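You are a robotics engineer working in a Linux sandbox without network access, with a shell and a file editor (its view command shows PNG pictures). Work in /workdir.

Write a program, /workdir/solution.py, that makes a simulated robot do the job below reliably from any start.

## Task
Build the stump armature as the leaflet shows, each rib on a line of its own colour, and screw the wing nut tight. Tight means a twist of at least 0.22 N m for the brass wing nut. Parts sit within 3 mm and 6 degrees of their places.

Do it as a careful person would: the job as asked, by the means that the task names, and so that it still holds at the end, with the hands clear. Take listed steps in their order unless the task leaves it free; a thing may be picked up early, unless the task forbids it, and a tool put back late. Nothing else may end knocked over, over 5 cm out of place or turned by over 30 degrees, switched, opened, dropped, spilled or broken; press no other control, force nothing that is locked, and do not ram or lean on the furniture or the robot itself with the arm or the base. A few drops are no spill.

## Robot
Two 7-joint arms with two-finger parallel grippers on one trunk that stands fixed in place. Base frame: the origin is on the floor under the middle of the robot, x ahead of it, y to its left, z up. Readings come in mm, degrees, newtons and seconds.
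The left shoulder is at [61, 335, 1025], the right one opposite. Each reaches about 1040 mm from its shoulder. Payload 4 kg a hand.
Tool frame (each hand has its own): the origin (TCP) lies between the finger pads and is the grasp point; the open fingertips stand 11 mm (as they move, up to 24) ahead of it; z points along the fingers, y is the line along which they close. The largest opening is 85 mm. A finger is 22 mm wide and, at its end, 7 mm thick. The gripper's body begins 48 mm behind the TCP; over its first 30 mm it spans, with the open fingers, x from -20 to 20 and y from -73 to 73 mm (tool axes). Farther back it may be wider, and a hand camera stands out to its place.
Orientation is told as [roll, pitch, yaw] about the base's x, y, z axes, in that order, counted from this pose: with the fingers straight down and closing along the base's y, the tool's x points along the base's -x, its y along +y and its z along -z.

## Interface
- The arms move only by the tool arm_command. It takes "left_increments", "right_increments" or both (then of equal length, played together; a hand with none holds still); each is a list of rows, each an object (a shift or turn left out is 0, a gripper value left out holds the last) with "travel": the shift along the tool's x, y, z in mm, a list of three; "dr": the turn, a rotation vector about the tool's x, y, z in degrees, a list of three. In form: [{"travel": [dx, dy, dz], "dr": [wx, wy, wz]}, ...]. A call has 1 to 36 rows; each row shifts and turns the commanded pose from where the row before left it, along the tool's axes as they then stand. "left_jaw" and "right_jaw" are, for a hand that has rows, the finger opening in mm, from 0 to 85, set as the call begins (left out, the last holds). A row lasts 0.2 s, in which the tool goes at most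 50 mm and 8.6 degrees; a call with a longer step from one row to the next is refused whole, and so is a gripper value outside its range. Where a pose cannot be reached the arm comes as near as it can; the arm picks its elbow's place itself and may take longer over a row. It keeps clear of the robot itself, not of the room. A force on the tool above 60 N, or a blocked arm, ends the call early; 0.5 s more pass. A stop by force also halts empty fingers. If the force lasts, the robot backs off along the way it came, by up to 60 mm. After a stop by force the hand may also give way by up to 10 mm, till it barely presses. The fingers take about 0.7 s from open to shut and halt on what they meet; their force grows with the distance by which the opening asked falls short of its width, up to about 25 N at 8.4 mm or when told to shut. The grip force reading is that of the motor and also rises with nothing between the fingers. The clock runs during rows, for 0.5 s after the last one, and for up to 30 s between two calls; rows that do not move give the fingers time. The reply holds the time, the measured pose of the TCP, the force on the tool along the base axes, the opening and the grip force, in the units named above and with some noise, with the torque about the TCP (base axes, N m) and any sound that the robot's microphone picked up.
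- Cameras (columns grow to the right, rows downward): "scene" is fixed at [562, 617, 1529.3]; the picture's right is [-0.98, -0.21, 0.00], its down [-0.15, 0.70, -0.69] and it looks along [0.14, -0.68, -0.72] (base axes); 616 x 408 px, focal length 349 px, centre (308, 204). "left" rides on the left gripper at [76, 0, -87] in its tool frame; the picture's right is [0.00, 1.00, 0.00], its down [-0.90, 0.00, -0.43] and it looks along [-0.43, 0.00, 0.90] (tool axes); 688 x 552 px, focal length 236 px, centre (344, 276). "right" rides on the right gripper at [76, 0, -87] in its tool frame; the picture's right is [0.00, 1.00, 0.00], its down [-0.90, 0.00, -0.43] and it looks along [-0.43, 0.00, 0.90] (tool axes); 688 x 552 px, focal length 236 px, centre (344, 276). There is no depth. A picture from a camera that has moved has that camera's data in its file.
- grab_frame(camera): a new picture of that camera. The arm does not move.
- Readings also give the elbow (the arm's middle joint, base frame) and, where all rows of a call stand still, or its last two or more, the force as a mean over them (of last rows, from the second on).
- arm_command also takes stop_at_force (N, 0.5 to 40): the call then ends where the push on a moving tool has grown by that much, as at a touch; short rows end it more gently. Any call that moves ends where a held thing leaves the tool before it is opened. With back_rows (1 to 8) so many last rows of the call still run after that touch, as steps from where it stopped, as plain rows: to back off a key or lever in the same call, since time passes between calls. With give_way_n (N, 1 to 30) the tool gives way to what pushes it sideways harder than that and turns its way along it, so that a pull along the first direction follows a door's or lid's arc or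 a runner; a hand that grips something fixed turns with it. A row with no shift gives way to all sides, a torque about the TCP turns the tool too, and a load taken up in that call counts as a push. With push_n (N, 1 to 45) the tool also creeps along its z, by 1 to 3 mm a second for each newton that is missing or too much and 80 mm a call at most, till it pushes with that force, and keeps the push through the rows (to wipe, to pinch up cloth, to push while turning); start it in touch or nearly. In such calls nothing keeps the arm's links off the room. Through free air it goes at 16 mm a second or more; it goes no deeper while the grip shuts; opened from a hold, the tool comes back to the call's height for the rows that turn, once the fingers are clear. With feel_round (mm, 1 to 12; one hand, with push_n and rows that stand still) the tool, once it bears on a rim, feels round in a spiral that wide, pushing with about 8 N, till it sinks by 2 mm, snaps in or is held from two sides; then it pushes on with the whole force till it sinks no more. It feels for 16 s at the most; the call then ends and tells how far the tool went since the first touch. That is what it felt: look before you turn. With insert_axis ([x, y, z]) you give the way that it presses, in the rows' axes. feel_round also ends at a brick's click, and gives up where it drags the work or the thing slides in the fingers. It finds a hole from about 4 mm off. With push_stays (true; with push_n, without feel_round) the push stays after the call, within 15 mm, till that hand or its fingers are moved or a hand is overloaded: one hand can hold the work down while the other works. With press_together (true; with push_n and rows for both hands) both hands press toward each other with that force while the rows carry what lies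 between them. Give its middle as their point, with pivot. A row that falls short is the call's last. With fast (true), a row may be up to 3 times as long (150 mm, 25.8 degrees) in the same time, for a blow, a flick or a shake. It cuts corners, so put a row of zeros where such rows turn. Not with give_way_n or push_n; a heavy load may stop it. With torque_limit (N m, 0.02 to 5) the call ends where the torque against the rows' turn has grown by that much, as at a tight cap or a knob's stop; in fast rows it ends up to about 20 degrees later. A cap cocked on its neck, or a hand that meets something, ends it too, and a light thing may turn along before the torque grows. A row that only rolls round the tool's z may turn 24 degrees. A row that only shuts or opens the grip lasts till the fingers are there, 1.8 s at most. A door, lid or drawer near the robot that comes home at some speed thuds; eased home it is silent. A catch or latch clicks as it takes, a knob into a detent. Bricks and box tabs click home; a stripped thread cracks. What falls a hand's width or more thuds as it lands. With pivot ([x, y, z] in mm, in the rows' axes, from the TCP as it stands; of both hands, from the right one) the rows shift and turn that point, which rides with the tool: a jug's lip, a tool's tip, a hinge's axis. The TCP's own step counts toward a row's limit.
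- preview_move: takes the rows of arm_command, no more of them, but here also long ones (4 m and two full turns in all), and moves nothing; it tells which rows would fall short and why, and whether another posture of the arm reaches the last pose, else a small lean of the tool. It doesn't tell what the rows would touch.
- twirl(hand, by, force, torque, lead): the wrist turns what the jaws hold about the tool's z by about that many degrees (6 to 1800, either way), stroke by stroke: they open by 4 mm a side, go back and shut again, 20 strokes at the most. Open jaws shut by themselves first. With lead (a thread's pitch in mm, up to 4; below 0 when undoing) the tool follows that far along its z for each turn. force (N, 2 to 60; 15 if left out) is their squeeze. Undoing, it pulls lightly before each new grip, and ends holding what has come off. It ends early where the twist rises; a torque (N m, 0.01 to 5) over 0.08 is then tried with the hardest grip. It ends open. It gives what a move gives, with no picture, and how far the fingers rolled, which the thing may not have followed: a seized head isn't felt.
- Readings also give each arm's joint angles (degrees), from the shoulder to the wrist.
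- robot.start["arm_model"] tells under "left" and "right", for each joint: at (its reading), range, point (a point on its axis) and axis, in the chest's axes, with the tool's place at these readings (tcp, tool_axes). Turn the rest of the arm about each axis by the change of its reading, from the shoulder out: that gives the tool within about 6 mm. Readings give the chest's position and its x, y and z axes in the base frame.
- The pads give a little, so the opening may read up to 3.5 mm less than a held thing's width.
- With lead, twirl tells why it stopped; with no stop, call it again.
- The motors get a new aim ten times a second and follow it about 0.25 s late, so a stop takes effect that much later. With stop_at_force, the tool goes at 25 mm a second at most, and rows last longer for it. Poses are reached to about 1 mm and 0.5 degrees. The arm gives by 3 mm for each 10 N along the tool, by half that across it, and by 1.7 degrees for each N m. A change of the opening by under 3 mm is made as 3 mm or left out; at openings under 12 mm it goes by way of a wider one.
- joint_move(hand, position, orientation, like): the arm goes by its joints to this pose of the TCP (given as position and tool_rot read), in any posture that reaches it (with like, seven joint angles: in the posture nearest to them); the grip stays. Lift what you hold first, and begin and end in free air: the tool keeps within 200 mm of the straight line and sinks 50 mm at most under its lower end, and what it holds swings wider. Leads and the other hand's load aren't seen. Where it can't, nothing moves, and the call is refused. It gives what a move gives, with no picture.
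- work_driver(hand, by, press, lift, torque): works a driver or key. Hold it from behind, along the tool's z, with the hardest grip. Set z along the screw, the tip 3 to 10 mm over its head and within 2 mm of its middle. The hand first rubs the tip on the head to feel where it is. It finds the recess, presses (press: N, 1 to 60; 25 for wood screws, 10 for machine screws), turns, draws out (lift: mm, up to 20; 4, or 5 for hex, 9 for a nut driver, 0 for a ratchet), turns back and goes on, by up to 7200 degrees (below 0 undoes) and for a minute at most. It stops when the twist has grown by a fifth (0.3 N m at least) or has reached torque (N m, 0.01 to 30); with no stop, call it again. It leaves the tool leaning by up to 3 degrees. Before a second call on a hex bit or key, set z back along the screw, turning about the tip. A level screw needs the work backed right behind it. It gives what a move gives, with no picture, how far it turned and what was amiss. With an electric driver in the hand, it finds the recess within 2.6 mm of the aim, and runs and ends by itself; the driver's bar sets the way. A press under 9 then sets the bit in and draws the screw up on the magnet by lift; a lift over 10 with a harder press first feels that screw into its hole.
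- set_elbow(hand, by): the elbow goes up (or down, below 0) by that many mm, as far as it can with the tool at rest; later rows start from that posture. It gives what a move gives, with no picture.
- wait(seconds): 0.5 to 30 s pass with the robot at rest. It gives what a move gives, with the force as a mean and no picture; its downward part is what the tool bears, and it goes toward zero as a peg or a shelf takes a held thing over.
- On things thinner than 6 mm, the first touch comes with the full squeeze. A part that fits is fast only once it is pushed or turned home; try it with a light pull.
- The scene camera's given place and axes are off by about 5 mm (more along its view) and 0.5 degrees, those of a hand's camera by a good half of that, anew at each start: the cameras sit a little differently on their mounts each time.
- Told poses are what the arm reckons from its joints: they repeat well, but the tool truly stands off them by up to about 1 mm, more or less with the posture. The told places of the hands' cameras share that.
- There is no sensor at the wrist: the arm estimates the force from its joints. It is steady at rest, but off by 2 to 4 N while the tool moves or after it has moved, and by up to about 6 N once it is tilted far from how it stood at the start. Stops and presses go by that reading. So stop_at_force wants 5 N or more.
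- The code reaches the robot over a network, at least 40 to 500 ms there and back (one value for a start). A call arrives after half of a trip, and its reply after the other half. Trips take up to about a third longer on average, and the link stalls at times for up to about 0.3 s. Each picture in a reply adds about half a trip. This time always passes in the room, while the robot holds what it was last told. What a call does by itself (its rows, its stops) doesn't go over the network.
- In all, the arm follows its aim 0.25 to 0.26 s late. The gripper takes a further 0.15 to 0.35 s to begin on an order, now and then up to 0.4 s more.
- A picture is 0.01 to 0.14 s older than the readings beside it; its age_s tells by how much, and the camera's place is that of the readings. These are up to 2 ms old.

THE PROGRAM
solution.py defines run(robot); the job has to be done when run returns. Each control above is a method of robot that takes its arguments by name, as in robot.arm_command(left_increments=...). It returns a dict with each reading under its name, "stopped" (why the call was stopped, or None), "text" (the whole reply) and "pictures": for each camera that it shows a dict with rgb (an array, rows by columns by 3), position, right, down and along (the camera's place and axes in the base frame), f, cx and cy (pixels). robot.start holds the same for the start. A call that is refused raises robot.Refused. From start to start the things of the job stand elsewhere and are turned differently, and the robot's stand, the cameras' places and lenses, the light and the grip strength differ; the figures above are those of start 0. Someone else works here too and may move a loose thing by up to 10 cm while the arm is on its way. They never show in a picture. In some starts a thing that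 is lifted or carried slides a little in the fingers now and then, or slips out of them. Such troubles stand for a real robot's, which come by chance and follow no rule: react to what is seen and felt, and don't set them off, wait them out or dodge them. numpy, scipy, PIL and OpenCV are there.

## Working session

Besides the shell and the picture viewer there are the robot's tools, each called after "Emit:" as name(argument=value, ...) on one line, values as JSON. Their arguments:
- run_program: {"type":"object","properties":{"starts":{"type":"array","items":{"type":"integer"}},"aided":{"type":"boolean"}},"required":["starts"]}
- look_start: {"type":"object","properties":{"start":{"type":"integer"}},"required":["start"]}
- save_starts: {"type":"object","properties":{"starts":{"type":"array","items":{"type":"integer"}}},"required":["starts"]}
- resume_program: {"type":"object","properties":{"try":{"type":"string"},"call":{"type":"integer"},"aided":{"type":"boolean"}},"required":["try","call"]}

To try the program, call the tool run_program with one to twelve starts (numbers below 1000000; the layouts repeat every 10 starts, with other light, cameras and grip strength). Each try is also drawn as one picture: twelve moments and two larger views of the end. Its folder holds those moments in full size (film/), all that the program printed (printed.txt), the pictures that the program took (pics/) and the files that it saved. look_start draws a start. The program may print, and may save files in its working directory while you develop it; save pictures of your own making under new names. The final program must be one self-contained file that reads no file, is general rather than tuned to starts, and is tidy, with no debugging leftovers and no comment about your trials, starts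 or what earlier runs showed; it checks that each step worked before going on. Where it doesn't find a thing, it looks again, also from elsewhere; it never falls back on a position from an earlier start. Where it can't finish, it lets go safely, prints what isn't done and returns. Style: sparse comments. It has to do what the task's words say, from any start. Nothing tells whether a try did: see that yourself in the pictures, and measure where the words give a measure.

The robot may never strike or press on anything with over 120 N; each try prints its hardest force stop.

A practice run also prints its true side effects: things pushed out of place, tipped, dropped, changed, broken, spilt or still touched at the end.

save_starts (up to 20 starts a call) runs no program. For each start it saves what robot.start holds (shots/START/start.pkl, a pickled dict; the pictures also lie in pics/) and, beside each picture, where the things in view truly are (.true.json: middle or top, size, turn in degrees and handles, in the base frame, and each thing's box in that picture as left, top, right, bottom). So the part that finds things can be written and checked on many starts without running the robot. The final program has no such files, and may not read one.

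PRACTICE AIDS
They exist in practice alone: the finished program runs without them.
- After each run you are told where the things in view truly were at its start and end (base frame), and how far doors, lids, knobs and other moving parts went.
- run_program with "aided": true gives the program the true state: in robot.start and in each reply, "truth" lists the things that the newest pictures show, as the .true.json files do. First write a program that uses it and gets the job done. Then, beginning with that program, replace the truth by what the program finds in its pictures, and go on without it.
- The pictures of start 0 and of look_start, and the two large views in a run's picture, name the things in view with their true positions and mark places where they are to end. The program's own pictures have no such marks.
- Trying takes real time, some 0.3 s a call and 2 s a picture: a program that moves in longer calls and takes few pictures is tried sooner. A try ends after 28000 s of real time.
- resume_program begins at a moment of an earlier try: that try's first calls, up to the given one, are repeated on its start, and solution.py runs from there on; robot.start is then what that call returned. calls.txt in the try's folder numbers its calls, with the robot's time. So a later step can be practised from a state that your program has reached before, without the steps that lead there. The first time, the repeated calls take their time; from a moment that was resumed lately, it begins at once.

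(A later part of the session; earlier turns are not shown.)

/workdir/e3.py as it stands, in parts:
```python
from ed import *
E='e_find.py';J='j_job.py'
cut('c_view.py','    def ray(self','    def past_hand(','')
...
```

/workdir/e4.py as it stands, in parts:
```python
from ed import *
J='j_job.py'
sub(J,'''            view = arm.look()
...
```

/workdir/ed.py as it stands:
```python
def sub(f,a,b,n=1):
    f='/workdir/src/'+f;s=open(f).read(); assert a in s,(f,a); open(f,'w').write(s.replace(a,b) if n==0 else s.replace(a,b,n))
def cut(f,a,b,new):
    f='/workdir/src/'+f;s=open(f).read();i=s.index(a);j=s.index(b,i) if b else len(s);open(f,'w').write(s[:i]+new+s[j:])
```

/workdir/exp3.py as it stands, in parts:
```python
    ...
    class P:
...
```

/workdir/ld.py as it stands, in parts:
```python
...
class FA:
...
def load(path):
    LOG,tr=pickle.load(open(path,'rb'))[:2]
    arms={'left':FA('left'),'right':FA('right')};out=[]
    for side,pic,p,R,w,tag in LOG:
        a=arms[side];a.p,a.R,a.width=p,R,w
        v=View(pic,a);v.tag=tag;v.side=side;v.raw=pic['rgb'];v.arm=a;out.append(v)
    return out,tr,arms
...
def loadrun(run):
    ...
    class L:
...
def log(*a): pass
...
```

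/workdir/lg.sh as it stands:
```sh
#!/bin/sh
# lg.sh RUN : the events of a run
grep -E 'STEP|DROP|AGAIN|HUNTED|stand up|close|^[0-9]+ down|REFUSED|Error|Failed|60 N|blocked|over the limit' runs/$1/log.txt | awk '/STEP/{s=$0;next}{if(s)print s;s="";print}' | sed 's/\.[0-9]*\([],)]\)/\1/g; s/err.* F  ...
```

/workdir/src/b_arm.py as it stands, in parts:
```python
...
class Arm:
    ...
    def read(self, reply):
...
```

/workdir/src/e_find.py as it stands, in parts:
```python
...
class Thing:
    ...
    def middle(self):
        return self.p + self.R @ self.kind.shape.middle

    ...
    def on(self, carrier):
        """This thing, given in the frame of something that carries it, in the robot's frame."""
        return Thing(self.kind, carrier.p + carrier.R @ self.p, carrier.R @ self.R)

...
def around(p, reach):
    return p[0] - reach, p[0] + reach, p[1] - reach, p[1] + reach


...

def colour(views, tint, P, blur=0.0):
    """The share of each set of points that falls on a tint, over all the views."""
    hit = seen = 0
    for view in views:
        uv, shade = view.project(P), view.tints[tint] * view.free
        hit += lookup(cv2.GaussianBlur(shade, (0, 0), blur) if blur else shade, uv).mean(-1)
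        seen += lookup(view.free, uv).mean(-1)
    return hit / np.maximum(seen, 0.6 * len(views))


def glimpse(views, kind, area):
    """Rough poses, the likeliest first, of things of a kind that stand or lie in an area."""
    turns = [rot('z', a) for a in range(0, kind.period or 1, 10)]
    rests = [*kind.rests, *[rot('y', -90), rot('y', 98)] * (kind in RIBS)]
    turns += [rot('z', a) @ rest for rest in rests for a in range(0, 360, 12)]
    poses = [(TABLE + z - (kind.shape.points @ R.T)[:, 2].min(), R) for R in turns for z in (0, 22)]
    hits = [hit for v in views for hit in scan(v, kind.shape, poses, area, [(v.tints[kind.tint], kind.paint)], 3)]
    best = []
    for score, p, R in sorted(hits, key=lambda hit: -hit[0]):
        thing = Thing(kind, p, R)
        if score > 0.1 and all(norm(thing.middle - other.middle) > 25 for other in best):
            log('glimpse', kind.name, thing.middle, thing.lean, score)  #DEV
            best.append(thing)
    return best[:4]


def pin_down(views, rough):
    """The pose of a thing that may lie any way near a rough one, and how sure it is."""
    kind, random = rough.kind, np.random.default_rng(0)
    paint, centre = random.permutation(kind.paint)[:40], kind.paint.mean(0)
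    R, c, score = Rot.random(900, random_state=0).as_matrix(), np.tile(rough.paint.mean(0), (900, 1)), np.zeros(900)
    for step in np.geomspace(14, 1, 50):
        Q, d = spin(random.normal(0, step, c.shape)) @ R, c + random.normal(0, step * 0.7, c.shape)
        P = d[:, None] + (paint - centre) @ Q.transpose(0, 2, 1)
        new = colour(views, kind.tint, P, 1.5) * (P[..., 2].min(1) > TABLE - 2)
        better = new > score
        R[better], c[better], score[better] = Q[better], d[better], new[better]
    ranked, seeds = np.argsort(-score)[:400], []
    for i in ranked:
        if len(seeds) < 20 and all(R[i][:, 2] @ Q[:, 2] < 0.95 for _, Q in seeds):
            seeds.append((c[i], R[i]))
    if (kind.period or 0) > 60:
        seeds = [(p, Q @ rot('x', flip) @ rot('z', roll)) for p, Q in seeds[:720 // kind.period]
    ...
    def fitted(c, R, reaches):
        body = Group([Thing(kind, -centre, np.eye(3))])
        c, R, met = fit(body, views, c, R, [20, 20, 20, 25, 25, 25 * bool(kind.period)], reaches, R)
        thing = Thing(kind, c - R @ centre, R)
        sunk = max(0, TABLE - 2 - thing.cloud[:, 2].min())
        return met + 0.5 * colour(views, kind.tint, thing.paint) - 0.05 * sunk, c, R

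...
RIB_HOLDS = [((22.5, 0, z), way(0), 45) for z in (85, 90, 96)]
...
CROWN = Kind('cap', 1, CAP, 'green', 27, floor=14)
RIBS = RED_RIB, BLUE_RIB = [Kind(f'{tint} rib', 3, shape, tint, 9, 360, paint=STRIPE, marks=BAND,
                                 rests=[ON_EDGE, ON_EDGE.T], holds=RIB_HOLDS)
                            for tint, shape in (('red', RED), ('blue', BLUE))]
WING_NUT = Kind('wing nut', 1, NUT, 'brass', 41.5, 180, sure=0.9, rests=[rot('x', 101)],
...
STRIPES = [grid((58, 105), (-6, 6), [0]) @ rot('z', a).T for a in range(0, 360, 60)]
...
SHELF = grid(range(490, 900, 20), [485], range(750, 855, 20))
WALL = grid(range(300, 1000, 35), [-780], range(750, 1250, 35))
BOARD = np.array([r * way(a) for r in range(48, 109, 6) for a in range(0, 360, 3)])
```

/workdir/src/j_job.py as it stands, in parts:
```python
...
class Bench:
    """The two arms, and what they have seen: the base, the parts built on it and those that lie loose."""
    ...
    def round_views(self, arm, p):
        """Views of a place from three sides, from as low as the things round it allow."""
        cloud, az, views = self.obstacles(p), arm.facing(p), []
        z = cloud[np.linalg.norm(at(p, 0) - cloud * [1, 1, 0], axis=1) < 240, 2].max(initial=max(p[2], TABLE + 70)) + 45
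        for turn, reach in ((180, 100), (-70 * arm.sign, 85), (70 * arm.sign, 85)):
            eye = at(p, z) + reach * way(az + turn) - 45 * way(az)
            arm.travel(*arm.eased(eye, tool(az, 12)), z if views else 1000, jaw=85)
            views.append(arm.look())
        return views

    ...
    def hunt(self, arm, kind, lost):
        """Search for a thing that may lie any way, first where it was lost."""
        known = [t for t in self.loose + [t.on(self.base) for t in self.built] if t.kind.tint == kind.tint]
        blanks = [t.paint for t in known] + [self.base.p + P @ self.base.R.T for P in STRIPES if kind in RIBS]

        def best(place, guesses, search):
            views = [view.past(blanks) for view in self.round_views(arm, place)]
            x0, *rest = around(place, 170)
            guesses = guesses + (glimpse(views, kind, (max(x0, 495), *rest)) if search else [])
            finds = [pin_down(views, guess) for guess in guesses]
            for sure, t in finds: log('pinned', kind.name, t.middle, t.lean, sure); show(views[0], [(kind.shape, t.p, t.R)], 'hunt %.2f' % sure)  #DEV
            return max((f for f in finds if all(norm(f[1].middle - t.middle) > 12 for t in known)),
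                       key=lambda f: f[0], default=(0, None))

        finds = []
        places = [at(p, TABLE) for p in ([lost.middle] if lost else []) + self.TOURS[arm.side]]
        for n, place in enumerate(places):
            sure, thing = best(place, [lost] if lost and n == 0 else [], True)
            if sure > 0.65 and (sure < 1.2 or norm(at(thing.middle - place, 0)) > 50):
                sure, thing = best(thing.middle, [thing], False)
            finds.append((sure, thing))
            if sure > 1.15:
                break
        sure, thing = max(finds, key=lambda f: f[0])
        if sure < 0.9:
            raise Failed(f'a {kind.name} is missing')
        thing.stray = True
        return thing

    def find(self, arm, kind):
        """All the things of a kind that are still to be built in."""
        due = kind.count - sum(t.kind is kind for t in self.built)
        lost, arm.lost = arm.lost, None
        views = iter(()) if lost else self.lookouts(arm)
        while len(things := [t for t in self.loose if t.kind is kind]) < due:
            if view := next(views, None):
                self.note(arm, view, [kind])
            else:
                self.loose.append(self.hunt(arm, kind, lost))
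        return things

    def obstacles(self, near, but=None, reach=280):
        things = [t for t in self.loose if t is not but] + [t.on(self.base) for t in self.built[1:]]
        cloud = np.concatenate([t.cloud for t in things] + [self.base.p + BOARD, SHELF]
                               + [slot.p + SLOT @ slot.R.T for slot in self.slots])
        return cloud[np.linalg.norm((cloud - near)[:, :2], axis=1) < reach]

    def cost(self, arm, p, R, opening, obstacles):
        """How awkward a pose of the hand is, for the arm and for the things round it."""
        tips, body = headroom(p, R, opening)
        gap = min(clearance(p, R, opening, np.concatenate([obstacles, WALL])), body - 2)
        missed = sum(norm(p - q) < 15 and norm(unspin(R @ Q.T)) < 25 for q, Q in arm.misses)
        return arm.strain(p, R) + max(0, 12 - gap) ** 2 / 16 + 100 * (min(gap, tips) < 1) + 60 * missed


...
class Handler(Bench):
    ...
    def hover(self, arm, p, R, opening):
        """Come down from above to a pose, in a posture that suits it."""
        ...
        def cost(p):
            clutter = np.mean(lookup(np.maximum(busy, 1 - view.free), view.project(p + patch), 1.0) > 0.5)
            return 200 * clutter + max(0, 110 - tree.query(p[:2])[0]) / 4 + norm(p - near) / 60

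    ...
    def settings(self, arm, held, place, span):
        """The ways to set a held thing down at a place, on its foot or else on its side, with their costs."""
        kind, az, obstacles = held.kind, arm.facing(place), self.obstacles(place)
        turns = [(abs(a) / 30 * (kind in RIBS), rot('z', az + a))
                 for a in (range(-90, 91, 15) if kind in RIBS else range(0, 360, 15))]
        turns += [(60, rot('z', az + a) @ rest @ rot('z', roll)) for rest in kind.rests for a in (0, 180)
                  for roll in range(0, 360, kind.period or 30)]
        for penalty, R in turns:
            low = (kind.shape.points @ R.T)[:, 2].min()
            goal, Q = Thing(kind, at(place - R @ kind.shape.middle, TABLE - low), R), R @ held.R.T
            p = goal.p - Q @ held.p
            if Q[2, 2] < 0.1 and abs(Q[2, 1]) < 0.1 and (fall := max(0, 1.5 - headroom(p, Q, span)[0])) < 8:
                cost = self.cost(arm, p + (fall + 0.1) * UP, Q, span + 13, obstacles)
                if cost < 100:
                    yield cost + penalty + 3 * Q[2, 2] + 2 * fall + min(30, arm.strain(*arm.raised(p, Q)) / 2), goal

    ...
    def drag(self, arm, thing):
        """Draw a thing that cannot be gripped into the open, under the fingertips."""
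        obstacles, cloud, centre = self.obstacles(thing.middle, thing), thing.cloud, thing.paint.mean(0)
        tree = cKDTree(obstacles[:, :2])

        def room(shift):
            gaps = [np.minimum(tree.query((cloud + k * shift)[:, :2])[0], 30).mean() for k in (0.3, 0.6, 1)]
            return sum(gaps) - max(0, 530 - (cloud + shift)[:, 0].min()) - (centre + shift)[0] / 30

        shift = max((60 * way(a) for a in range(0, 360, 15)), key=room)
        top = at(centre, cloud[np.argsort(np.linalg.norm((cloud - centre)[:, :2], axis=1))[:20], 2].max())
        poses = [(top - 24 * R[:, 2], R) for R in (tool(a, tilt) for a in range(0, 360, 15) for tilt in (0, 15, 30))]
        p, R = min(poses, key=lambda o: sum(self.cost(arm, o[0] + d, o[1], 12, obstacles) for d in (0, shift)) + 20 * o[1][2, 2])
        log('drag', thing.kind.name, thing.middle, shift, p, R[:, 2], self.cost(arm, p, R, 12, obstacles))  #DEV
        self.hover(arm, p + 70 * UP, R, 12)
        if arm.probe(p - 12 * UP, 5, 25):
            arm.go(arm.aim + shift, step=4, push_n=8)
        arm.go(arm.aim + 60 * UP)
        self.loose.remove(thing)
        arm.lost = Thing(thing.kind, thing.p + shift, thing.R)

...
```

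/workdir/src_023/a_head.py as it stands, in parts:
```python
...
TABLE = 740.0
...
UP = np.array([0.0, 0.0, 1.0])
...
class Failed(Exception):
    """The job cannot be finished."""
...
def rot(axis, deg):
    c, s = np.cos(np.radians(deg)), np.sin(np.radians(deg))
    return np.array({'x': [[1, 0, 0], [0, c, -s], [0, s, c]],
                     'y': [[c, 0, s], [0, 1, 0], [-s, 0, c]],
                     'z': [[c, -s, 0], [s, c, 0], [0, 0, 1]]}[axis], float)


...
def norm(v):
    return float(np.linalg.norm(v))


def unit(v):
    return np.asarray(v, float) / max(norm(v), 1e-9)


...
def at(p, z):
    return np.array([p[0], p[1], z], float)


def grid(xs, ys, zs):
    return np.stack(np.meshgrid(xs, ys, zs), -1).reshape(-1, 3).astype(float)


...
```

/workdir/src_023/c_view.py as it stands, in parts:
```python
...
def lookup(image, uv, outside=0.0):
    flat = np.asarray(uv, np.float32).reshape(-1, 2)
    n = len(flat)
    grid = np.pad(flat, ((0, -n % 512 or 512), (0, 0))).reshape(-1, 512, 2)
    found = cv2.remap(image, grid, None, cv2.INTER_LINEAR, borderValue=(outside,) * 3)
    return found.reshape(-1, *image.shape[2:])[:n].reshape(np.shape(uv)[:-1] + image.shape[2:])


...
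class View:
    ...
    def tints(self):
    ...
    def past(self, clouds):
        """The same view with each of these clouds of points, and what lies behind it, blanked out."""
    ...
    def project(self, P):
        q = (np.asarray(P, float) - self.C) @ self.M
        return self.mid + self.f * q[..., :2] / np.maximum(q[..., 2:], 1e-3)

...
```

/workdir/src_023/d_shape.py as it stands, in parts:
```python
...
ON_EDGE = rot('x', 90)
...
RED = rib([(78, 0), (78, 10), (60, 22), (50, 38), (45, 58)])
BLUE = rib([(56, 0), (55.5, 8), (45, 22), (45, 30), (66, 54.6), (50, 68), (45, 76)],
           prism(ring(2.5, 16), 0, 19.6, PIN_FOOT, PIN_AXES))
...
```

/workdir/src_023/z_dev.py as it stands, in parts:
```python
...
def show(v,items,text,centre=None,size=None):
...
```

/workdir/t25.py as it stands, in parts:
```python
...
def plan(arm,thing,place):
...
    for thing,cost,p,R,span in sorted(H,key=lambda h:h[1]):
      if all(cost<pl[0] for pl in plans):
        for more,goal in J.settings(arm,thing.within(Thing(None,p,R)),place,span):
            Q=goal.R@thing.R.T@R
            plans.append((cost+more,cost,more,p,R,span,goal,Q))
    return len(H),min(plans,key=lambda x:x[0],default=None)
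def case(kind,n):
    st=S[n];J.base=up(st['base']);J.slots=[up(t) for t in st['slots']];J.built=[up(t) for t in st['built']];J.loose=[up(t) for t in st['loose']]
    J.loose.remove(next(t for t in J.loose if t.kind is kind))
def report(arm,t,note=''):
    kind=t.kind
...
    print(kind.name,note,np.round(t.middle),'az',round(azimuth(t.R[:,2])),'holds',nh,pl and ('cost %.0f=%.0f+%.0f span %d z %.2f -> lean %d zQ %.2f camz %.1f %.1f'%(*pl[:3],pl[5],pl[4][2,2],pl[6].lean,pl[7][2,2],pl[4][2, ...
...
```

View /workdir/v/a.jpg

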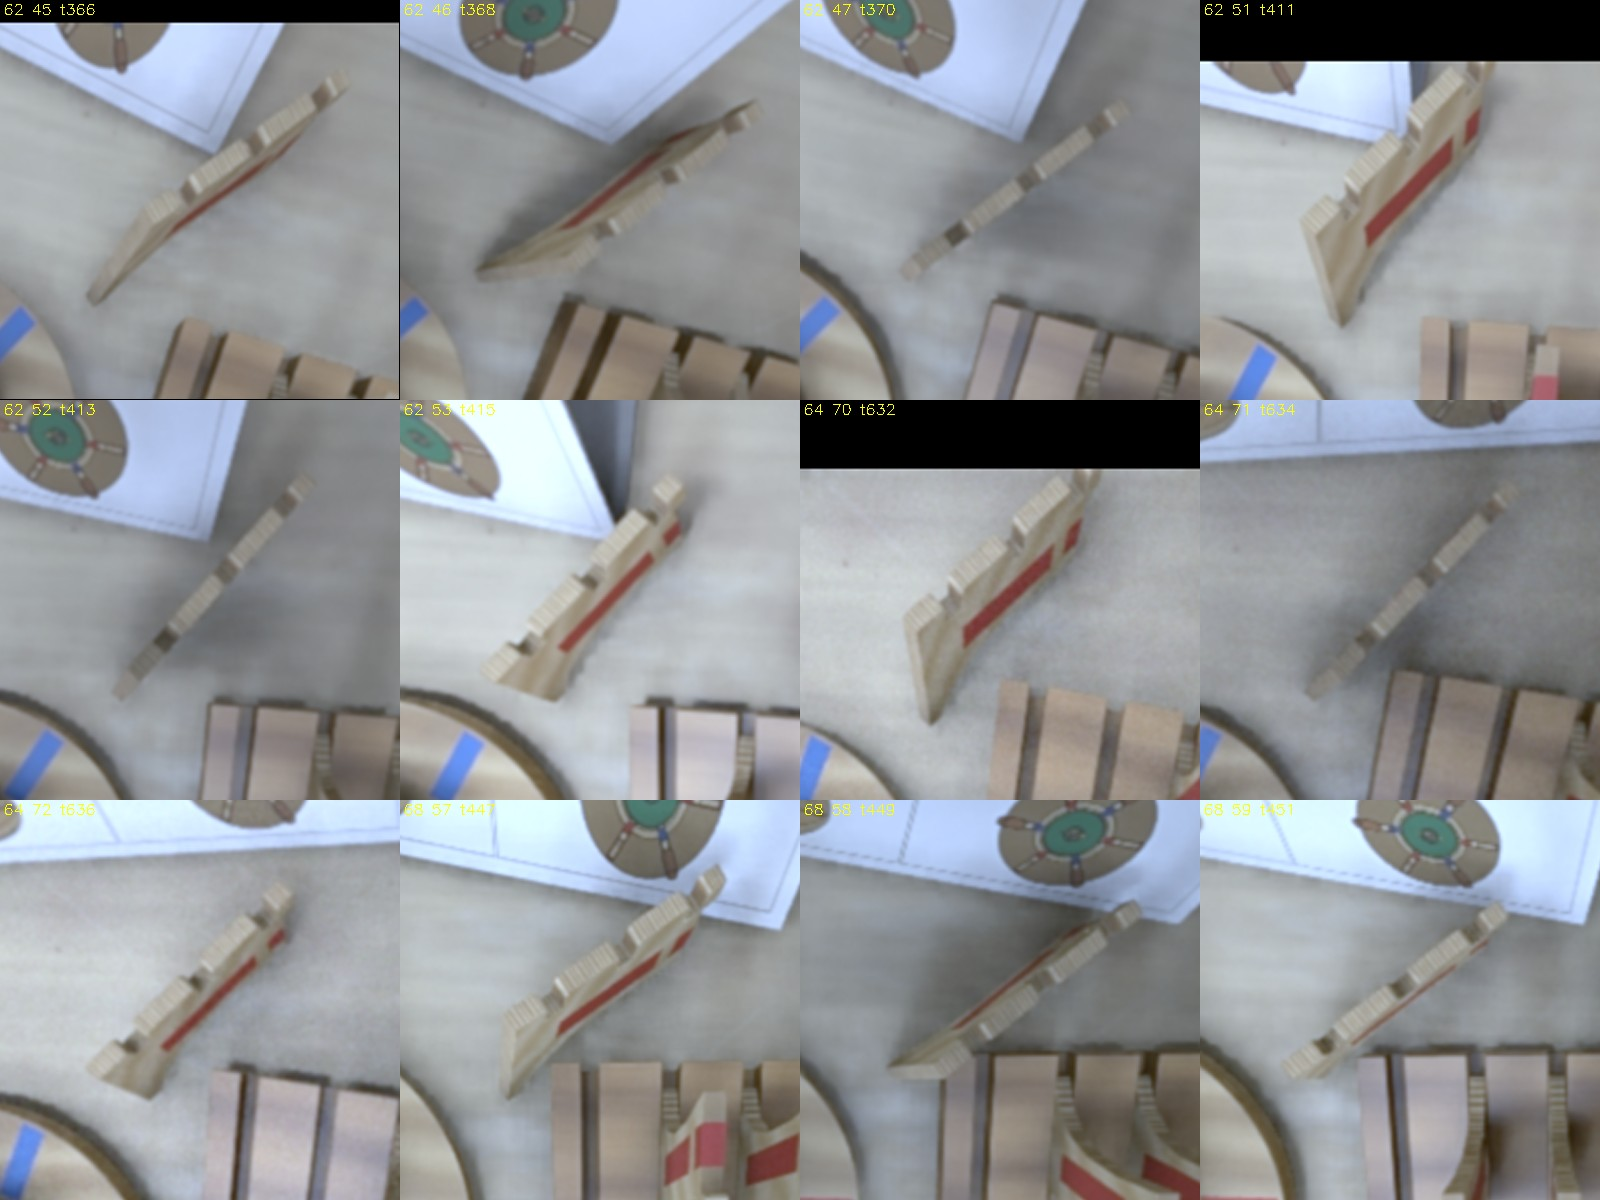

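```bash
cd /workdir; python3 - <<'E'
from ed import *
cut('e_find.py',"def colour(","def glimpse",'''def colour(views, kind, P, R, blur=0.0):
    """The share of each set of painted points that falls on its tint; a rib counts by the face that it shows."""
    hit = seen = total = 0
    for view in views:
        weight, uv, shade = 1.0, view.project(P), view.tints[kind.tint] * view.free
        if kind in RIBS:
            eye = view.C - P.mean(-2)
            facing = np.sum(eye * R[..., 1], -1) / np.linalg.norm(eye, axis=-1)
            weight = 0.03 + np.minimum(abs(facing), 0.4)
            uv = view.project(P + 4.5 * (np.sign(facing)[..., None] * R[..., 1])[..., None, :])
        hit += weight * lookup(cv2.GaussianBlur(shade, (0, 0), blur) if blur else shade, uv).mean(-1)
        seen += weight * lookup(view.free, uv).mean(-1)
        total += weight
    return hit / np.maximum(seen, 0.6 * np.maximum(total, 0.8))


''')
sub('e_find.py',"""    rests = [*kind.rests, *[rot('y', -90), rot('y', 98)] * (kind in RIBS)]
    turns += [rot('z', a) @ rest for rest in rests for a in range(0, 360, 12)]""","""    turns += [rot('z', a) @ rest for rest in kind.rests for a in range(0, 360, 10)]""")
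sub('e_find.py',"def pin_down(views, rough):","def pin_down(views, rough, obstacles):")
sub('e_find.py','''"""The pose of a thing that may lie any way near a rough one, and how sure it is."""
    kind, random = rough.kind, np.random.default_rng(0)''','''"""How sure the best pose near a rough one is, and that pose; it may neither float nor pierce anything."""
    kind, random, tree = rough.kind, np.random.default_rng(0), cKDTree(obstacles)''')
sub('e_find.py',"colour(views, kind.tint, P, 1.5)","colour(views, kind, P, Q, 1.5)")
sub('e_find.py',"""        sunk = max(0, TABLE - 2 - thing.cloud[:, 2].min())
        return met + 0.5 * colour(views, kind.tint, thing.paint) - 0.05 * sunk, c, R""","""        height, gaps = thing.cloud[:, 2].min() - TABLE, tree.query(thing.cloud)[0]
        amiss = 0.05 * max(0, -2 - height) + 0.02 * max(0, min(height, gaps.min()) - 7) + np.mean(gaps < 3)
        return met + 0.5 * colour(views, kind, thing.paint, R) - amiss, c, R""")
sub('e_find.py',"""                                 rests=[ON_EDGE, ON_EDGE.T], holds=RIB_HOLDS)
                            for tint, shape in (('red', RED), ('blue', BLUE))]""","""                                 rests=[ON_EDGE, ON_EDGE.T, *(rot('y', a) for a in edges)], holds=RIB_HOLDS)
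                            for tint, shape, edges in (('red', RED, (-90, 105)), ('blue', BLUE, (-90, 79, 117)))]""")
sub('e_find.py',"WALL = grid(range(300, 1000, 35), [-780], range(750, 1250, 35))\n","WALL = grid(range(300, 1000, 35), [-780], range(750, 1250, 35))\nLEAFLET = [890, 0, TABLE] + grid([0], range(-420, 60, 20), range(0, 400, 20)) @ rot('y', 17).T\nPAINTED = grid((20, 40), (-6, 6), (28, 124))\n")
sub('j_job.py',"np.concatenate([obstacles, WALL])","np.concatenate([obstacles, WALL, LEAFLET])")
sub('j_job.py',"""        blanks = [t.paint for t in known] + [self.base.p + P @ self.base.R.T for P in STRIPES if kind in RIBS]
""","""        blanks = [t.p + (PAINTED if kind in RIBS else kind.paint) @ t.R.T for t in known]
        blanks += [self.base.p + P @ self.base.R.T for P in STRIPES if kind in RIBS]
""")
sub('j_job.py',"""            finds = [pin_down(views, guess) for guess in guesses]""","""            finds = [pin_down(views, guess, self.obstacles(place, reach=1e4)) for guess in guesses]""")
sub('j_job.py',"""        cloud, az, views = self.obstacles(p), arm.facing(p), []
""","""        p = np.clip(p, [500, -620, 0], [850, 420, 1000])
        cloud, az, views = self.obstacles(p), arm.facing(p), []
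""")
sub('j_job.py',"""        turns += [(60, rot('z', az + a) @ rest @ rot('z', roll)) for rest in kind.rests for a in (0, 180)
                  for roll in range(0, 360, kind.period or 30)]""","""        turns += [(60 + 15 * (rot('z', a) @ rest)[0, 2], rot('z', az + a) @ rest @ rot('z', roll))
                  for rest in kind.rests for a in (0, 180) for roll in range(0, 360, kind.period or 30)]""")
E
cat > t39.py <<'E'
"""t39.py RUN... : replay the hunts of runs offline"""
from ld import *
import re,time,multiprocessing as mp
KN={k.name:k for k in globals().values() if isinstance(k,Kind)}
def up(t): return Thing(KN[t[0]],t[1],t[2])
def jobs(run):
    lines=open(f'runs/{run}/log.txt').read().split('\n');meta=pickle.load(open(f'runs/{run}/views.pkl','rb'))
    ST=pickle.load(open(f'runs/{run}/states.pkl','rb'));n=0;out=[];cur=[];taken=[]
    for l in lines:
        w=l.split()
        if len(w)<2: continue
        if w[1]=='STEP': n=int(w[2]);taken=[]
        if w[1]=='fetch': taken.append(np.array(eval(re.search(r'\[.*?\]',l)[0])))
        if w[1]=='pinned':
            t=int(w[0]);m=re.match(r'\d+ pinned (.*?) (\[.*?\]) (\S+) (\S+)',l)
            if not cur or cur[-1][0]!=t: cur.append([t,m[1],[]])
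            cur[-1][2].append((float(m[4]),eval(m[2])))
        if w[1]=='HUNTED':
            tr=[np.array(x,float) for x in eval(l.split('truth')[1])]
            for t,k,old in cur:
                ids=[i for i in range(len(meta)) if meta[i][6]<=t+.6][-3:]
                out.append((run,t,k,ids,ST[n],list(taken),tr,max(old)))
            cur=[]
    return out
def one(j):
    run,t,k,ids,st,taken,tr,old=j;kind=KN[k];L=loadrun(run);V=[L[i] for i in ids]
    b=Bench.__new__(Bench);b.base=up(st['base']);b.slots=[up(x) for x in st['slots']];b.built=[up(x) for x in st['built']]
    b.loose=[x for x in map(up,st['loose']) if all(norm(x.p-p)>5 for p in taken)]
    known=[x for x in b.loose+[x.on(b.base) for x in b.built] if x.kind.tint==kind.tint]
    blanks=[x.p+(PAINTED if kind in RIBS else kind.paint)@x.R.T for x in known]+[b.base.p+P@b.base.R.T for P in STRIPES if kind in RIBS]
    V=[v.past(blanks) for v in V];mid=(V[1].p+V[2].p)/2;place=mid+16*unit(at(mid-V[0].p,0))
    x0,*rest=around(place,170);t0=time.time()
    F=[pin_down(V,g,b.obstacles(place,reach=1e4)) for g in glimpse(V,kind,(max(x0,495),*rest))]
    F=[f for f in F if all(norm(f[1].middle-x.middle)>12 for x in known)]
    tr=[x for x in tr if all(norm(x-y.middle)>15 for y in known)]
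    d=lambda p:min([norm(np.array(p)-x) for x in tr]+[999])
    return '%s t%d %s @%s old %.2f d%.0f | '%(run[-2:],t,k,np.round(place[:2]).astype(int).tolist(),old[0],d(old[1]))+' '.join('%.2f(d%.0f,l%.0f)'%(s,d(x.middle),x.lean) for s,x in sorted(F,key=lambda f:-f[0]))+' %.0fs'%(time.time()-t0)
if __name__=='__main__':
    J=[j for r in sys.argv[1:] for j in jobs(r)]
    with mp.Pool(os.cpu_count()) as P:
        for r in P.imap(one,J): print(r,flush=True)
E
sed -i 's/^import re,time/import os,re,time/' t39.py; nproc; OMP_NUM_THREADS=1 timeout 570 python3 t39.py 023_start62 023_start68
```

```text
2
62 t83 spacer @[685, 56] old 1.37 d1 | 1.37(d1,l0) 1.37(d1,l0) 1.12(d4,l79) 0.65(d107,l84) 13s
62 t261 spacer @[701, 129] old 1.36 d2 | 1.37(d2,l0) 1.09(d3,l89) 0.96(d287,l77) 0.27(d105,l83) 11s
62 t277 spacer @[722, 216] old 1.36 d2 | 1.36(d2,l0) 1.36(d2,l0) 1.36(d2,l0) 0.34(d103,l69) 16s
62 t370 red rib @[774, -159] old 0.64 d162 | 1.00(d2,l104) 0.70(d28,l105) 18s
62 t397 red rib @[602, -301] old 0.61 d169 |  4s
62 t415 red rib @[781, -302] old 0.69 d155 | 1.25(d2,l105) 0.87(d7,l115) 19s
62 t448 red rib @[744, -331] old 0.63 d181 | 1.27(d3,l105) 1.10(d3,l107) 19s
62 t469 red rib @[782, -92] old 0.55 d20 | 0.96(d3,l105) 0.48(d40,l77) 18s
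62 t492 red rib @[601, -502] old 0.83 d139 |  12s
62 t516 red rib @[764, -341] old 0.58 d149 | 1.26(d3,l105) 1.05(d4,l107) 21s
62 t526 red rib @[781, -500] old 1.20 d2 | 0.97(d6,l111) 18s
62 t558 red rib @[853, -244] old 0.76 d2 | 0.85(d2,l105) 0.53(d37,l111) 14s
68 t79 spacer @[691, 37] old 1.45 d1 | 1.32(d1,l1) 1.30(d1,l1) 0.71(d119,l90) 14s
68 t95 spacer @[739, 78] old 1.40 d1 | 1.30(d1,l1) 1.27(d1,l1) 1.06(d2,l83) 13s
68 t247 spacer @[691, 37] old 1.43 d0 | 1.43(d0,l0) 0.89(d116,l67) 0.72(d168,l79) 13s
68 t314 small disc @[691, 36] old 1.39 d0 | 1.38(d0,l0) 0.74(d100,l103) 0.67(d90,l5) 0.65(d107,l44) 16s
68 t391 red rib @[765, -197] old 0.52 d39 | 0.73(d12,l105) 18s
68 t419 red rib @[602, -299] old 0.76 d21 | 0.83(d5,l112) 0.80(d33,l127) 0.73(d31,l92) 14s
68 t442 red rib @[807, -299] old 0.50 d22 | 1.00(d2,l104) 0.71(d21,l107) 24s
68 t451 red rib @[781, -300] old 0.85 d2 | 1.03(d2,l104) 1.03(d2,l104) 0.74(d11,l109) 25s
68 t487 red rib @[822, -305] old 0.80 d2 | 1.00(d2,l104) 1.00(d2,l104) 0.50(d148,l170) 0.32(d152,l138) 30s
68 t506 red rib @[781, -89] old 0.94 d2 | 1.11(d2,l106) 0.98(d6,l110) 0.59(d158,l166) 0.56(d162,l169) 27s
68 t530 red rib @[822, -305] old 0.77 d2 | 0.96(d2,l104) 0.96(d2,l104) 0.56(d155,l154) 0.36(d157,l157) 26s
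68 t540 red rib @[602, -500] old 0.79 d80 | 0.53(d98,l126) 0.39(d79,l108) 0.35(d170,l101) 27s
68 t573 red rib @[740, -308] old 0.49 d128 | 1.17(d2,l104) 1.17(d2,l104) 21s
68 t582 red rib @[782, -499] old 1.09 d2 | 0.95(d5,l107) 0.78(d20,l123) 26s
68 t619 red rib @[821, -305] old 0.82 d2 | 1.01(d2,l104) 1.01(d2,l104) 20s
```

```bash
cd /workdir; python3 - <<'E'
import glob,re,collections,numpy as np
D=collections.defaultdict(list)
for f in sorted(glob.glob('runs/0[12]*/log.txt')):
    last=[];t=None;n=0
    for l in open(f):
        m=re.match(r'(\d+) pinned (.*?) (\[.*?\]) (\S+) (\S+)',l)
        if m:
            if m[1]!=t: last=[];t=m[1];n+=1
            last.append(float(m[5]))
        m=re.match(r'\d+ HUNTED (.*?) (\[.*?\]|None) (\S+) truth (.*)',l)
        if m:
            d=min([np.linalg.norm(np.array(eval(m[2]))-x) for x in eval(m[4])]+[999]) if m[2]!='None' else -1
            D[m[1]].append('%.2f/%d/n%d'%(max(last or [0]),d,n));n=0
for k,v in D.items(): print(k,' '.join(v))
E
./lg.sh 023_start63 150 | tail -22
```

```text
spacer 1.41/1/n1 1.42/1/n2 1.26/1/n3 1.47/1/n2 1.43/2/n2 1.38/2/n2 1.37/0/n1 1.36/1/n2 1.44/0/n1 1.44/0/n2 1.44/0/n2 0.78/282/n14 0.80/320/n14 1.34/314/n2 1.18/376/n2 1.28/373/n2 1.34/339/n2 1.32/339/n2 1.31/339/n2 1.27/373/n2 1.31/349/n1 1.24/374/n2 1.26/374/n2 1.32/350/n1 1.31/3/n1 1.43/2/n1 1.39/2/n1 1.40/1/n2 1.43/0/n1
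blue rib 1.33/3/n2 1.31/3/n2 1.36/1/n2 1.23/3/n2 1.30/2/n2 1.27/3/n1 1.31/3/n1 1.30/3/n1 1.30/3/n1 1.30/3/n1 1.30/2/n1 1.37/2/n2 1.17/2/n2
large disc 1.34/1/n1 1.40/0/n1 1.39/1/n1
small disc 1.26/3/n1 1.40/0/n1 1.40/1/n1 1.40/0/n1 1.39/0/n1 1.40/1/n1
wing nut 1.21/999/n1 1.22/999/n1 1.20/999/n1 1.34/999/n2
stub 1.41/3/n1 1.30/4/n2 1.47/1/n1 1.42/2/n1 1.46/1/n2 1.49/1/n1 1.49/1/n2 1.42/1/n2 1.45/1/n1 1.42/1/n1 1.49/2/n1 1.48/1/n1
red rib 1.17/1/n2 1.32/1/n2 1.35/1/n1 1.33/1/n2 1.32/1/n1 0.60/-1/n7 0.76/-1/n9 0.36/-1/n12 1.31/1/n2 1.42/2/n1 1.36/1/n2 0.82/-1/n11 1.35/1/n2 1.40/1/n1
474 HUNTED spacer [917, -102, 765] 75.47 truth [(635, -103, 774)]
481 stand up spacer [917, -102, 765] 104.53 cost 13.58 [900, -102, 775] [0, -0, -0] [-0, -0, -0] to [635, 440, 740] -19.27 0.0
491 close [-0, 0, 0] 0.16
491 AGAIN the spacer is not where it was
710 HUNTED spacer [948, -39, 752] 87.45 truth [(635, -103, 774)]
798 STEP 6
834 HUNTED spacer [947, -69, 764] 67.29 truth [(635, -102, 774)]
841 stand up spacer [947, -69, 764] 112.71 cost 67.94 [936, -64, 774] [0, -0, -0] [0, 0, 0] to [633, 449, 752] 10.73 90.0
857 close [-0, -0, 0] 0.45
863 AGAIN the spacer was not gripped
899 HUNTED spacer [990, -226, 791] 57.18 truth [(635, -102, 774)]
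937 HUNTED spacer [991, -214, 799] 45.5 truth [(635, -103, 818)]
980 HUNTED spacer [973, -78, 759] 56.71 truth [(635, -102, 774)]
1020 HUNTED spacer [973, -77, 760] 56.32 truth [(635, -102, 774)]
1063 HUNTED spacer [973, -77, 761] 56.06 truth [(635, -102, 774)]
1104 HUNTED spacer [991, -211, 799] 46.16 truth [(635, -103, 818)]
1126 HUNTED spacer [973, -189, 775] 64.97 truth [(635, -102, 774)]
1176 HUNTED spacer [986, -230, 791] 61.28 truth [(635, -102, 774)]
1218 HUNTED spacer [986, -230, 791] 61.19 truth [(635, -103, 774)]
1242 HUNTED spacer [967, -215, 761] 44.19 truth [(635, -103, 774)]
    raise Failed(f'a fallen {kind.name} could not be stood up')
<run_path>.Failed: a fallen spacer could not be stood up
```

```bash
cd /workdir; python3 - <<'E'
from ed import *
cut('j_job.py',"        def best(place, guesses, search):","    def find(",'''        obstacles, enough = self.obstacles(self.base.p, reach=1e4), 0.95 if kind in RIBS else 1.15
        far = 1000 if kind is CROWN else 890

        def best(place, guesses, search):
            views = [view.past(blanks) for view in self.round_views(arm, place)]
            x0, x1, *sides = around(place, 170)
            guesses = guesses + (glimpse(views, kind, (max(x0, 495), min(x1, far), *sides)) if search else [])
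            finds = [pin_down(views, guess, obstacles) for guess in guesses]
            for sure, t in finds: log('pinned', kind.name, t.middle, t.lean, sure); show(views[0], [(kind.shape, t.p, t.R)], 'hunt %.2f' % sure)  #DEV
            return max(((sure, t) for sure, t in finds
                        if t.middle[0] < far and all(norm(t.middle - other.middle) > 12 for other in known)),
                       key=lambda f: f[0], default=(0, None))

        finds = []
        places = [at(p, TABLE) for p in ([lost.middle] if lost else []) + self.TOURS[arm.side]]
        for n, place in enumerate(places):
            first, rough = sure, thing = best(place, [lost] if lost and n == 0 else [], True)
            if sure > 0.65 and (sure < 1.2 or norm(at(thing.middle - place, 0)) > 50):
                sure, thing = best(rough.middle, [rough], False)
                if thing and norm(thing.middle - rough.middle) < 4:
                    sure = max(sure, first)
            finds.append((sure, thing))
            if sure > enough:
                break
        sure, thing = max(finds, key=lambda f: f[0])
        if sure < enough - 0.12:
            raise Failed(f'a {kind.name} is missing')
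        thing.stray = True
        return thing

''')
sub('j_job.py',"if kind in RIBS]\n\n        obstacles, enough","if kind in RIBS]\n        obstacles, enough")
sub('j_job.py',"""        self.hover(arm, p + 70 * UP, R, 12)
""","""        if self.cost(arm, p, R, 12, obstacles) > 160:
            raise Failed(f'a fallen {thing.kind.name} is out of reach')
        self.hover(arm, p + 70 * UP, R, 12)
""")
E
cat t25.py; cat rs.py; cat x41.py x41a.py; grep -n 'drag' runs/02*/log.txt | cut -c1-200
```

```text
from ld import *
import time,sys
class RB:
    class Refused(Exception): pass
    start=pickle.load(open(sorted(glob.glob('shots/*/start.pkl'))[0],'rb'))
K={k.name:k for k in [*globals().values()] if isinstance(k,Kind)}
up=lambda t:Thing(K[t[0]],t[1],t[2])
S=pickle.load(open('runs/019_start33/states.pkl','rb'))
rng=np.random.default_rng(int(sys.argv[1]))
J=Job(RB)
def plan(arm,thing,place):
    plans=[];H=[(t,*h) for t in [thing]+[thing.turned(thing.R@FLIP)]*(thing.kind is SPACERS) for h in J.holds(arm,t,J.obstacles(t.middle)) if h[0]<100]
    for thing,cost,p,R,span in sorted(H,key=lambda h:h[1]):
      if all(cost<pl[0] for pl in plans):
        for more,goal in J.settings(arm,thing.within(Thing(None,p,R)),place,span):
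            Q=goal.R@thing.R.T@R
            plans.append((cost+more,cost,more,p,R,span,goal,Q))
    return len(H),min(plans,key=lambda x:x[0],default=None)
def case(kind,n):
    st=S[n];J.base=up(st['base']);J.slots=[up(t) for t in st['slots']];J.built=[up(t) for t in st['built']];J.loose=[up(t) for t in st['loose']]
    J.loose.remove(next(t for t in J.loose if t.kind is kind))
def report(arm,t,note=''):
    kind=t.kind
    t0=time.time();nh,pl=plan(arm,t,np.array([595,(-500 if kind in RIBS else -560) if arm is J.right else 400,740.]))
    print(kind.name,note,np.round(t.middle),'az',round(azimuth(t.R[:,2])),'holds',nh,pl and ('cost %.0f=%.0f+%.0f span %d z %.2f -> lean %d zQ %.2f camz %.1f %.1f'%(*pl[:3],pl[5],pl[4][2,2],pl[6].lean,pl[7][2,2],pl[4][2,0],pl[7][2,0])),'%.1fs'%(time.time()-t0))
def rest(kind,R,area):
    while True:
        Q=rot('z',rng.uniform(0,360))@R
        c=np.array([rng.uniform(*area[:2]),rng.uniform(*area[2:]),0])
        t=Thing(kind,at(c-Q@kind.shape.middle,TABLE-(kind.shape.points@Q.T)[:,2].min()),Q)
        d=cKDTree(J.obstacles(t.middle)).query(t.cloud)[0].min()
        if d>4 and norm(at(t.middle-J.base.p,0))>115: return t
if __name__=='__main__':
  case(STUBS,17)
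  for i in range(3): report(J.right,rest(STUBS,FLIP,(560,640,-420,-280)),'inv')
  for i in range(3): report(J.right,rest(STUBS,ON_EDGE,(520,720,-480,-230)))
  for kind,n in ((RED_RIB,9),(BLUE_RIB,12)):
    case(kind,n)
    for i in range(4): report(J.right,rest(kind,kind.rests[i%2],(560,760,-400,-200)),'flat')
    for a in (20,35,50,130,145,160): report(J.right,rest(kind,ON_EDGE@rot('z',a-0)if a<90 else ON_EDGE.T@rot('z',180-a),(560,760,-400,-200)),'roll%d'%a)
    for R in (rot('y',-90),rot('y',98)): report(J.right,rest(kind,R,(560,760,-400,-200)),'edge')
#!/usr/bin/env python3
"""rs.py RUN STEP [extra.py] : solution.py that resumes at a step of a run; prints the call number"""
import sys,pickle,base64,os
run,step=sys.argv[1],int(sys.argv[2])
os.system('./mk.sh')
st=pickle.load(open('runs/%s/states.pkl'%run,'rb'))[step]
calls=[l.split() for l in open('runs/%s/calls.txt'%run)]
c=[c for c in calls if c[3]!='grab_frame' and float(c[1])<=st['t']+0.35][-1]
s=open('solution.py').read()+'\nimport base64\nRESUME=pickle.loads(base64.b64decode(%r))\n'%base64.b64encode(pickle.dumps(st))
for f in sys.argv[3:]: s+=open(f).read()
open('solution.py','w').write(s)
print('try',run,'call',c,'t',st['t'])

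_skip=skip
def skip(job,n):
    if n==RESUME['n']:
        LOST(job)
    if n>RESUME['n']+MORE: raise Failed('enough')
    return _skip(job,n)

MORE=0
def LOST(job):
    t=next(t for t in job.loose if t.kind is BLUE_RIB);job.loose.remove(t);job.right.lost=Thing(BLUE_RIB,np.array([681,-239,809.]),t.R)
runs/021_start41/log.txt:22:684 drag blue rib [633.9, -238.9, 756.7] [42.4, -42.4, 0.0] [622.6, -238.1, 785.5] [0.0, 0.0, -1.0] 0.0
runs/023_start60/log.txt:409:644 drag blue rib [603.9, -371.4, 760.6] [30.0, 52.0, 0.0] [589.0, -380.4, 790.4] [0.2, 0.2, -1.0] 6.57
runs/023_start63/log.txt:494:798 drag spacer [948.6, -39.3, 752.6] [-60.0, 0.0, 0.0] [948.9, -39.5, 788.6] [0.0, 0.0, -1.0] 1000.0
runs/023_start63/log.txt:547:899 drag spacer [990.3, -226.1, 791.0] [-60.0, 0.0, 0.0] [989.9, -226.2, 830.5] [0.0, 0.0, -1.0] 1000.0
runs/023_start63/log.txt:571:937 drag spacer [991.0, -214.4, 799.7] [-60.0, 0.0, 0.0] [990.6, -214.6, 839.2] [0.0, 0.0, -1.0] 1000.0
runs/023_start63/log.txt:595:980 drag spacer [973.8, -78.1, 759.6] [-60.0, 0.0, 0.0] [973.8, -78.4, 799.0] [0.0, 0.0, -1.0] 1000.0
runs/023_start63/log.txt:620:1020 drag spacer [973.4, -77.8, 760.0] [-60.0, 0.0, 0.0] [973.4, -78.1, 799.4] [0.0, 0.0, -1.0] 1000.0
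runs/023_start63/log.txt:643:1063 drag spacer [973.4, -77.6, 761.0] [-60.0, 0.0, 0.0] [973.3, -77.9, 800.5] [0.0, 0.0, -1.0] 1000.0
runs/023_start63/log.txt:667:1104 drag spacer [991.7, -211.1, 799.7] [-60.0, 0.0, 0.0] [991.4, -211.4, 839.2] [0.0, 0.0, -1.0] 1000.0
runs/023_start63/log.txt:688:1126 drag spacer [973.6, -189.0, 775.0] [-60.0, 0.0, 0.0] [973.3, -188.9, 813.6] [0.0, 0.0, -1.0] 1000.0
runs/023_start63/log.txt:712:1176 drag spacer [986.0, -230.1, 791.3] [-60.0, 0.0, 0.0] [985.7, -230.0, 830.1] [0.0, 0.0, -1.0] 1000.0
runs/023_start63/log.txt:737:1218 drag spacer [986.7, -230.0, 791.1] [-60.0, 0.0, 0.0] [986.4, -230.0, 829.8] [0.0, 0.0, -1.0] 1000.0
runs/023_start63/log.txt:757:1242 drag spacer [967.0, -215.8, 761.4] [-60.0, 0.0, 0.0] [966.7, -216.1, 800.8] [0.0, 0.0, -1.0] 1000.0
```

```bash
cd /workdir; sed -i 's/obstacles) > 160:/obstacles) > 100:/' src/j_job.py; cat > t40.py <<'E'
import sys;sys.argv=['',0]
from t25 import *
import t25
for run,n,c,az in (('62',8,(850,-242),-50),('64',9,(859,-262),-48),('68',8,(818,-306),-55),('68',8,(830,-200),-20),('68',8,(850,-150),0),('68',8,(820,-60),40)):
    t25.S=pickle.load(open(f'runs/023_start{run}/states.pkl','rb'));case(RED_RIB,n)
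    R=rot('z',az)@rot('y',105);t=Thing(RED_RIB,at(np.array([*c,0])-R@RED.middle,TABLE-(RED.points@R.T)[:,2].min()),R)
    for k in range(3):
        report(J.right,t,run)
        nh,pl=plan(J.right,t,np.array([595,-500,740.]))
        if not pl or pl[6].lean<1: break
        t=pl[6]
E
python3 t40.py; python3 t25.py 1
```

```text
red rib 62 [ 850. -242.  763.] az -50 holds 0 None 0.7s
red rib 64 [ 859. -262.  763.] az -48 holds 0 None 0.6s
red rib 68 [ 818. -306.  763.] az -55 holds 2 cost 53=5+47 span 9 z -0.97 -> lean 105 zQ -0.97 camz 0.3 0.3 0.6s
red rib 68 [ 595. -500.  763.] az 162 holds 27 cost 6=3+2 span 9 z -0.87 -> lean 0 zQ -0.26 camz 0.5 -1.0 1.1s
red rib 68 [ 830. -200.  763.] az -20 holds 1 cost 51=3+47 span 9 z -0.97 -> lean 105 zQ -0.97 camz 0.3 0.3 0.7s
red rib 68 [ 595. -500.  763.] az 162 holds 27 cost 6=3+2 span 9 z -0.87 -> lean 0 zQ -0.26 camz 0.5 -1.0 1.5s
red rib 68 [ 850. -150.  763.] az 0 holds 1 cost 54=7+47 span 9 z -0.97 -> lean 105 zQ -0.97 camz 0.3 0.3 0.6s
red rib 68 [ 595. -500.  763.] az 162 holds 27 cost 6=3+2 span 9 z -0.87 -> lean 0 zQ -0.26 camz 0.5 -1.0 1.2s
red rib 68 [820. -60. 763.] az 40 holds 1 cost 55=8+47 span 9 z -0.97 -> lean 105 zQ -0.97 camz 0.3 0.3 0.5s
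red rib 68 [ 595. -500.  763.] az 162 holds 27 cost 6=3+2 span 9 z -0.87 -> lean 0 zQ -0.26 camz 0.5 -1.0 1.2s
stub inv [ 585. -361.  762.] az 0 holds 37 cost 74=1+73 span 18 z -0.87 -> lean 90 zQ -0.50 camz -0.5 0.9 6.1s
stub inv [ 620. -345.  762.] az 0 holds 102 cost 74=1+73 span 18 z -0.87 -> lean 90 zQ -0.50 camz -0.5 0.9 6.4s
stub inv [ 623. -378.  762.] az 0 holds 42 cost 75=2+73 span 18 z -0.87 -> lean 90 zQ -0.50 camz -0.5 0.9 6.6s
stub  [ 547. -379.  749.] az 73 holds 24 cost 9=10+-0 span 18 z -0.87 -> lean 0 zQ -0.50 camz -0.5 0.9 1.2s
stub  [ 572. -292.  749.] az -17 holds 18 cost 65=7+58 span 18 z -0.97 -> lean 90 zQ -0.97 camz -0.3 -0.3 1.1s
stub  [ 617. -235.  749.] az 11 holds 0 None 0.9s
red rib flat [ 705. -292.  744.] az -104 holds 0 None 0.4s
red rib flat [ 688. -229.  744.] az 112 holds 0 None 0.5s
red rib flat [ 662. -249.  744.] az 93 holds 4 cost 19=10+9 span 45 z -1.00 -> lean 0 zQ -0.00 camz 0.0 -1.0 0.5s
red rib flat [ 724. -263.  744.] az 143 holds 20 cost 7=5+2 span 45 z -0.97 -> lean 0 zQ -0.26 camz 0.3 -1.0 0.8s
red rib roll20 [ 598. -240.  758.] az -167 holds 0 None 0.0s
red rib roll35 [ 758. -248.  766.] az -18 holds 0 None 0.0s
red rib roll50 [ 605. -288.  773.] az -44 holds 0 None 1.0s
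red rib roll130 [ 597. -265.  773.] az 102 holds 38 cost 11=9+2 span 9 z -0.74 -> lean 0 zQ -0.26 camz 0.2 -1.0 2.4s
red rib roll145 [ 717. -217.  766.] az 21 holds 15 None 1.2s
red rib roll160 [ 690. -283.  758.] az 71 holds 14 cost 14=10+4 span 45 z -0.94 -> lean 0 zQ -0.00 camz 0.0 1.0 1.3s
red rib edge [ 572. -272.  779.] az -48 holds 38 cost 4=0+4 span 9 z -0.97 -> lean 0 zQ -0.26 camz -0.3 1.0 1.8s
red rib edge [ 574. -384.  771.] az 17 holds 28 cost 3=0+3 span 9 z -0.87 -> lean 0 zQ -0.37 camz -0.5 0.9 1.2s
blue rib flat [ 585. -239.  744.] az 179 holds 3 cost 19=21+-1 span 45 z -0.71 -> lean 0 zQ -0.71 camz -0.7 0.7 0.5s
blue rib flat [ 716. -344.  744.] az 167 holds 0 None 0.4s
blue rib flat [ 570. -234.  744.] az -150 holds 29 cost 7=6+1 span 45 z -0.97 -> lean 0 zQ -0.26 camz -0.3 1.0 0.8s
blue rib flat [ 745. -267.  744.] az 23 holds 21 cost 8=4+4 span 45 z -1.00 -> lean 0 zQ -0.00 camz 0.0 1.0 0.6s
blue rib roll20 [ 722. -204.  757.] az -110 holds 0 None 0.0s
blue rib roll35 [ 749. -208.  764.] az 13 holds 0 None 0.0s
blue rib roll50 [ 753. -247.  771.] az 167 holds 27 cost 11=8+4 span 9 z -0.74 -> lean 0 zQ -0.26 camz -0.2 1.0 1.1s
blue rib roll130 [ 705. -239.  768.] az -15 holds 0 None 2.0s
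blue rib roll145 [ 741. -219.  762.] az 50 holds 13 cost 84=11+73 span 45 z -0.58 -> lean 90 zQ -0.71 camz 0.6 0.7 1.1s
blue rib roll160 [ 644. -347.  754.] az 51 holds 24 cost 12=9+4 span 45 z -0.94 -> lean 0 zQ -0.00 camz 0.0 1.0 0.8s
blue rib edge [ 618. -244.  776.] az -173 holds 24 cost 5=1+4 span 9 z -0.97 -> lean 0 zQ -0.26 camz -0.3 1.0 1.4s
blue rib edge [ 594. -250.  777.] az 9 holds 20 cost 4=1+3 span 9 z -0.87 -> lean 0 zQ -0.37 camz -0.5 0.9 1.2s
```

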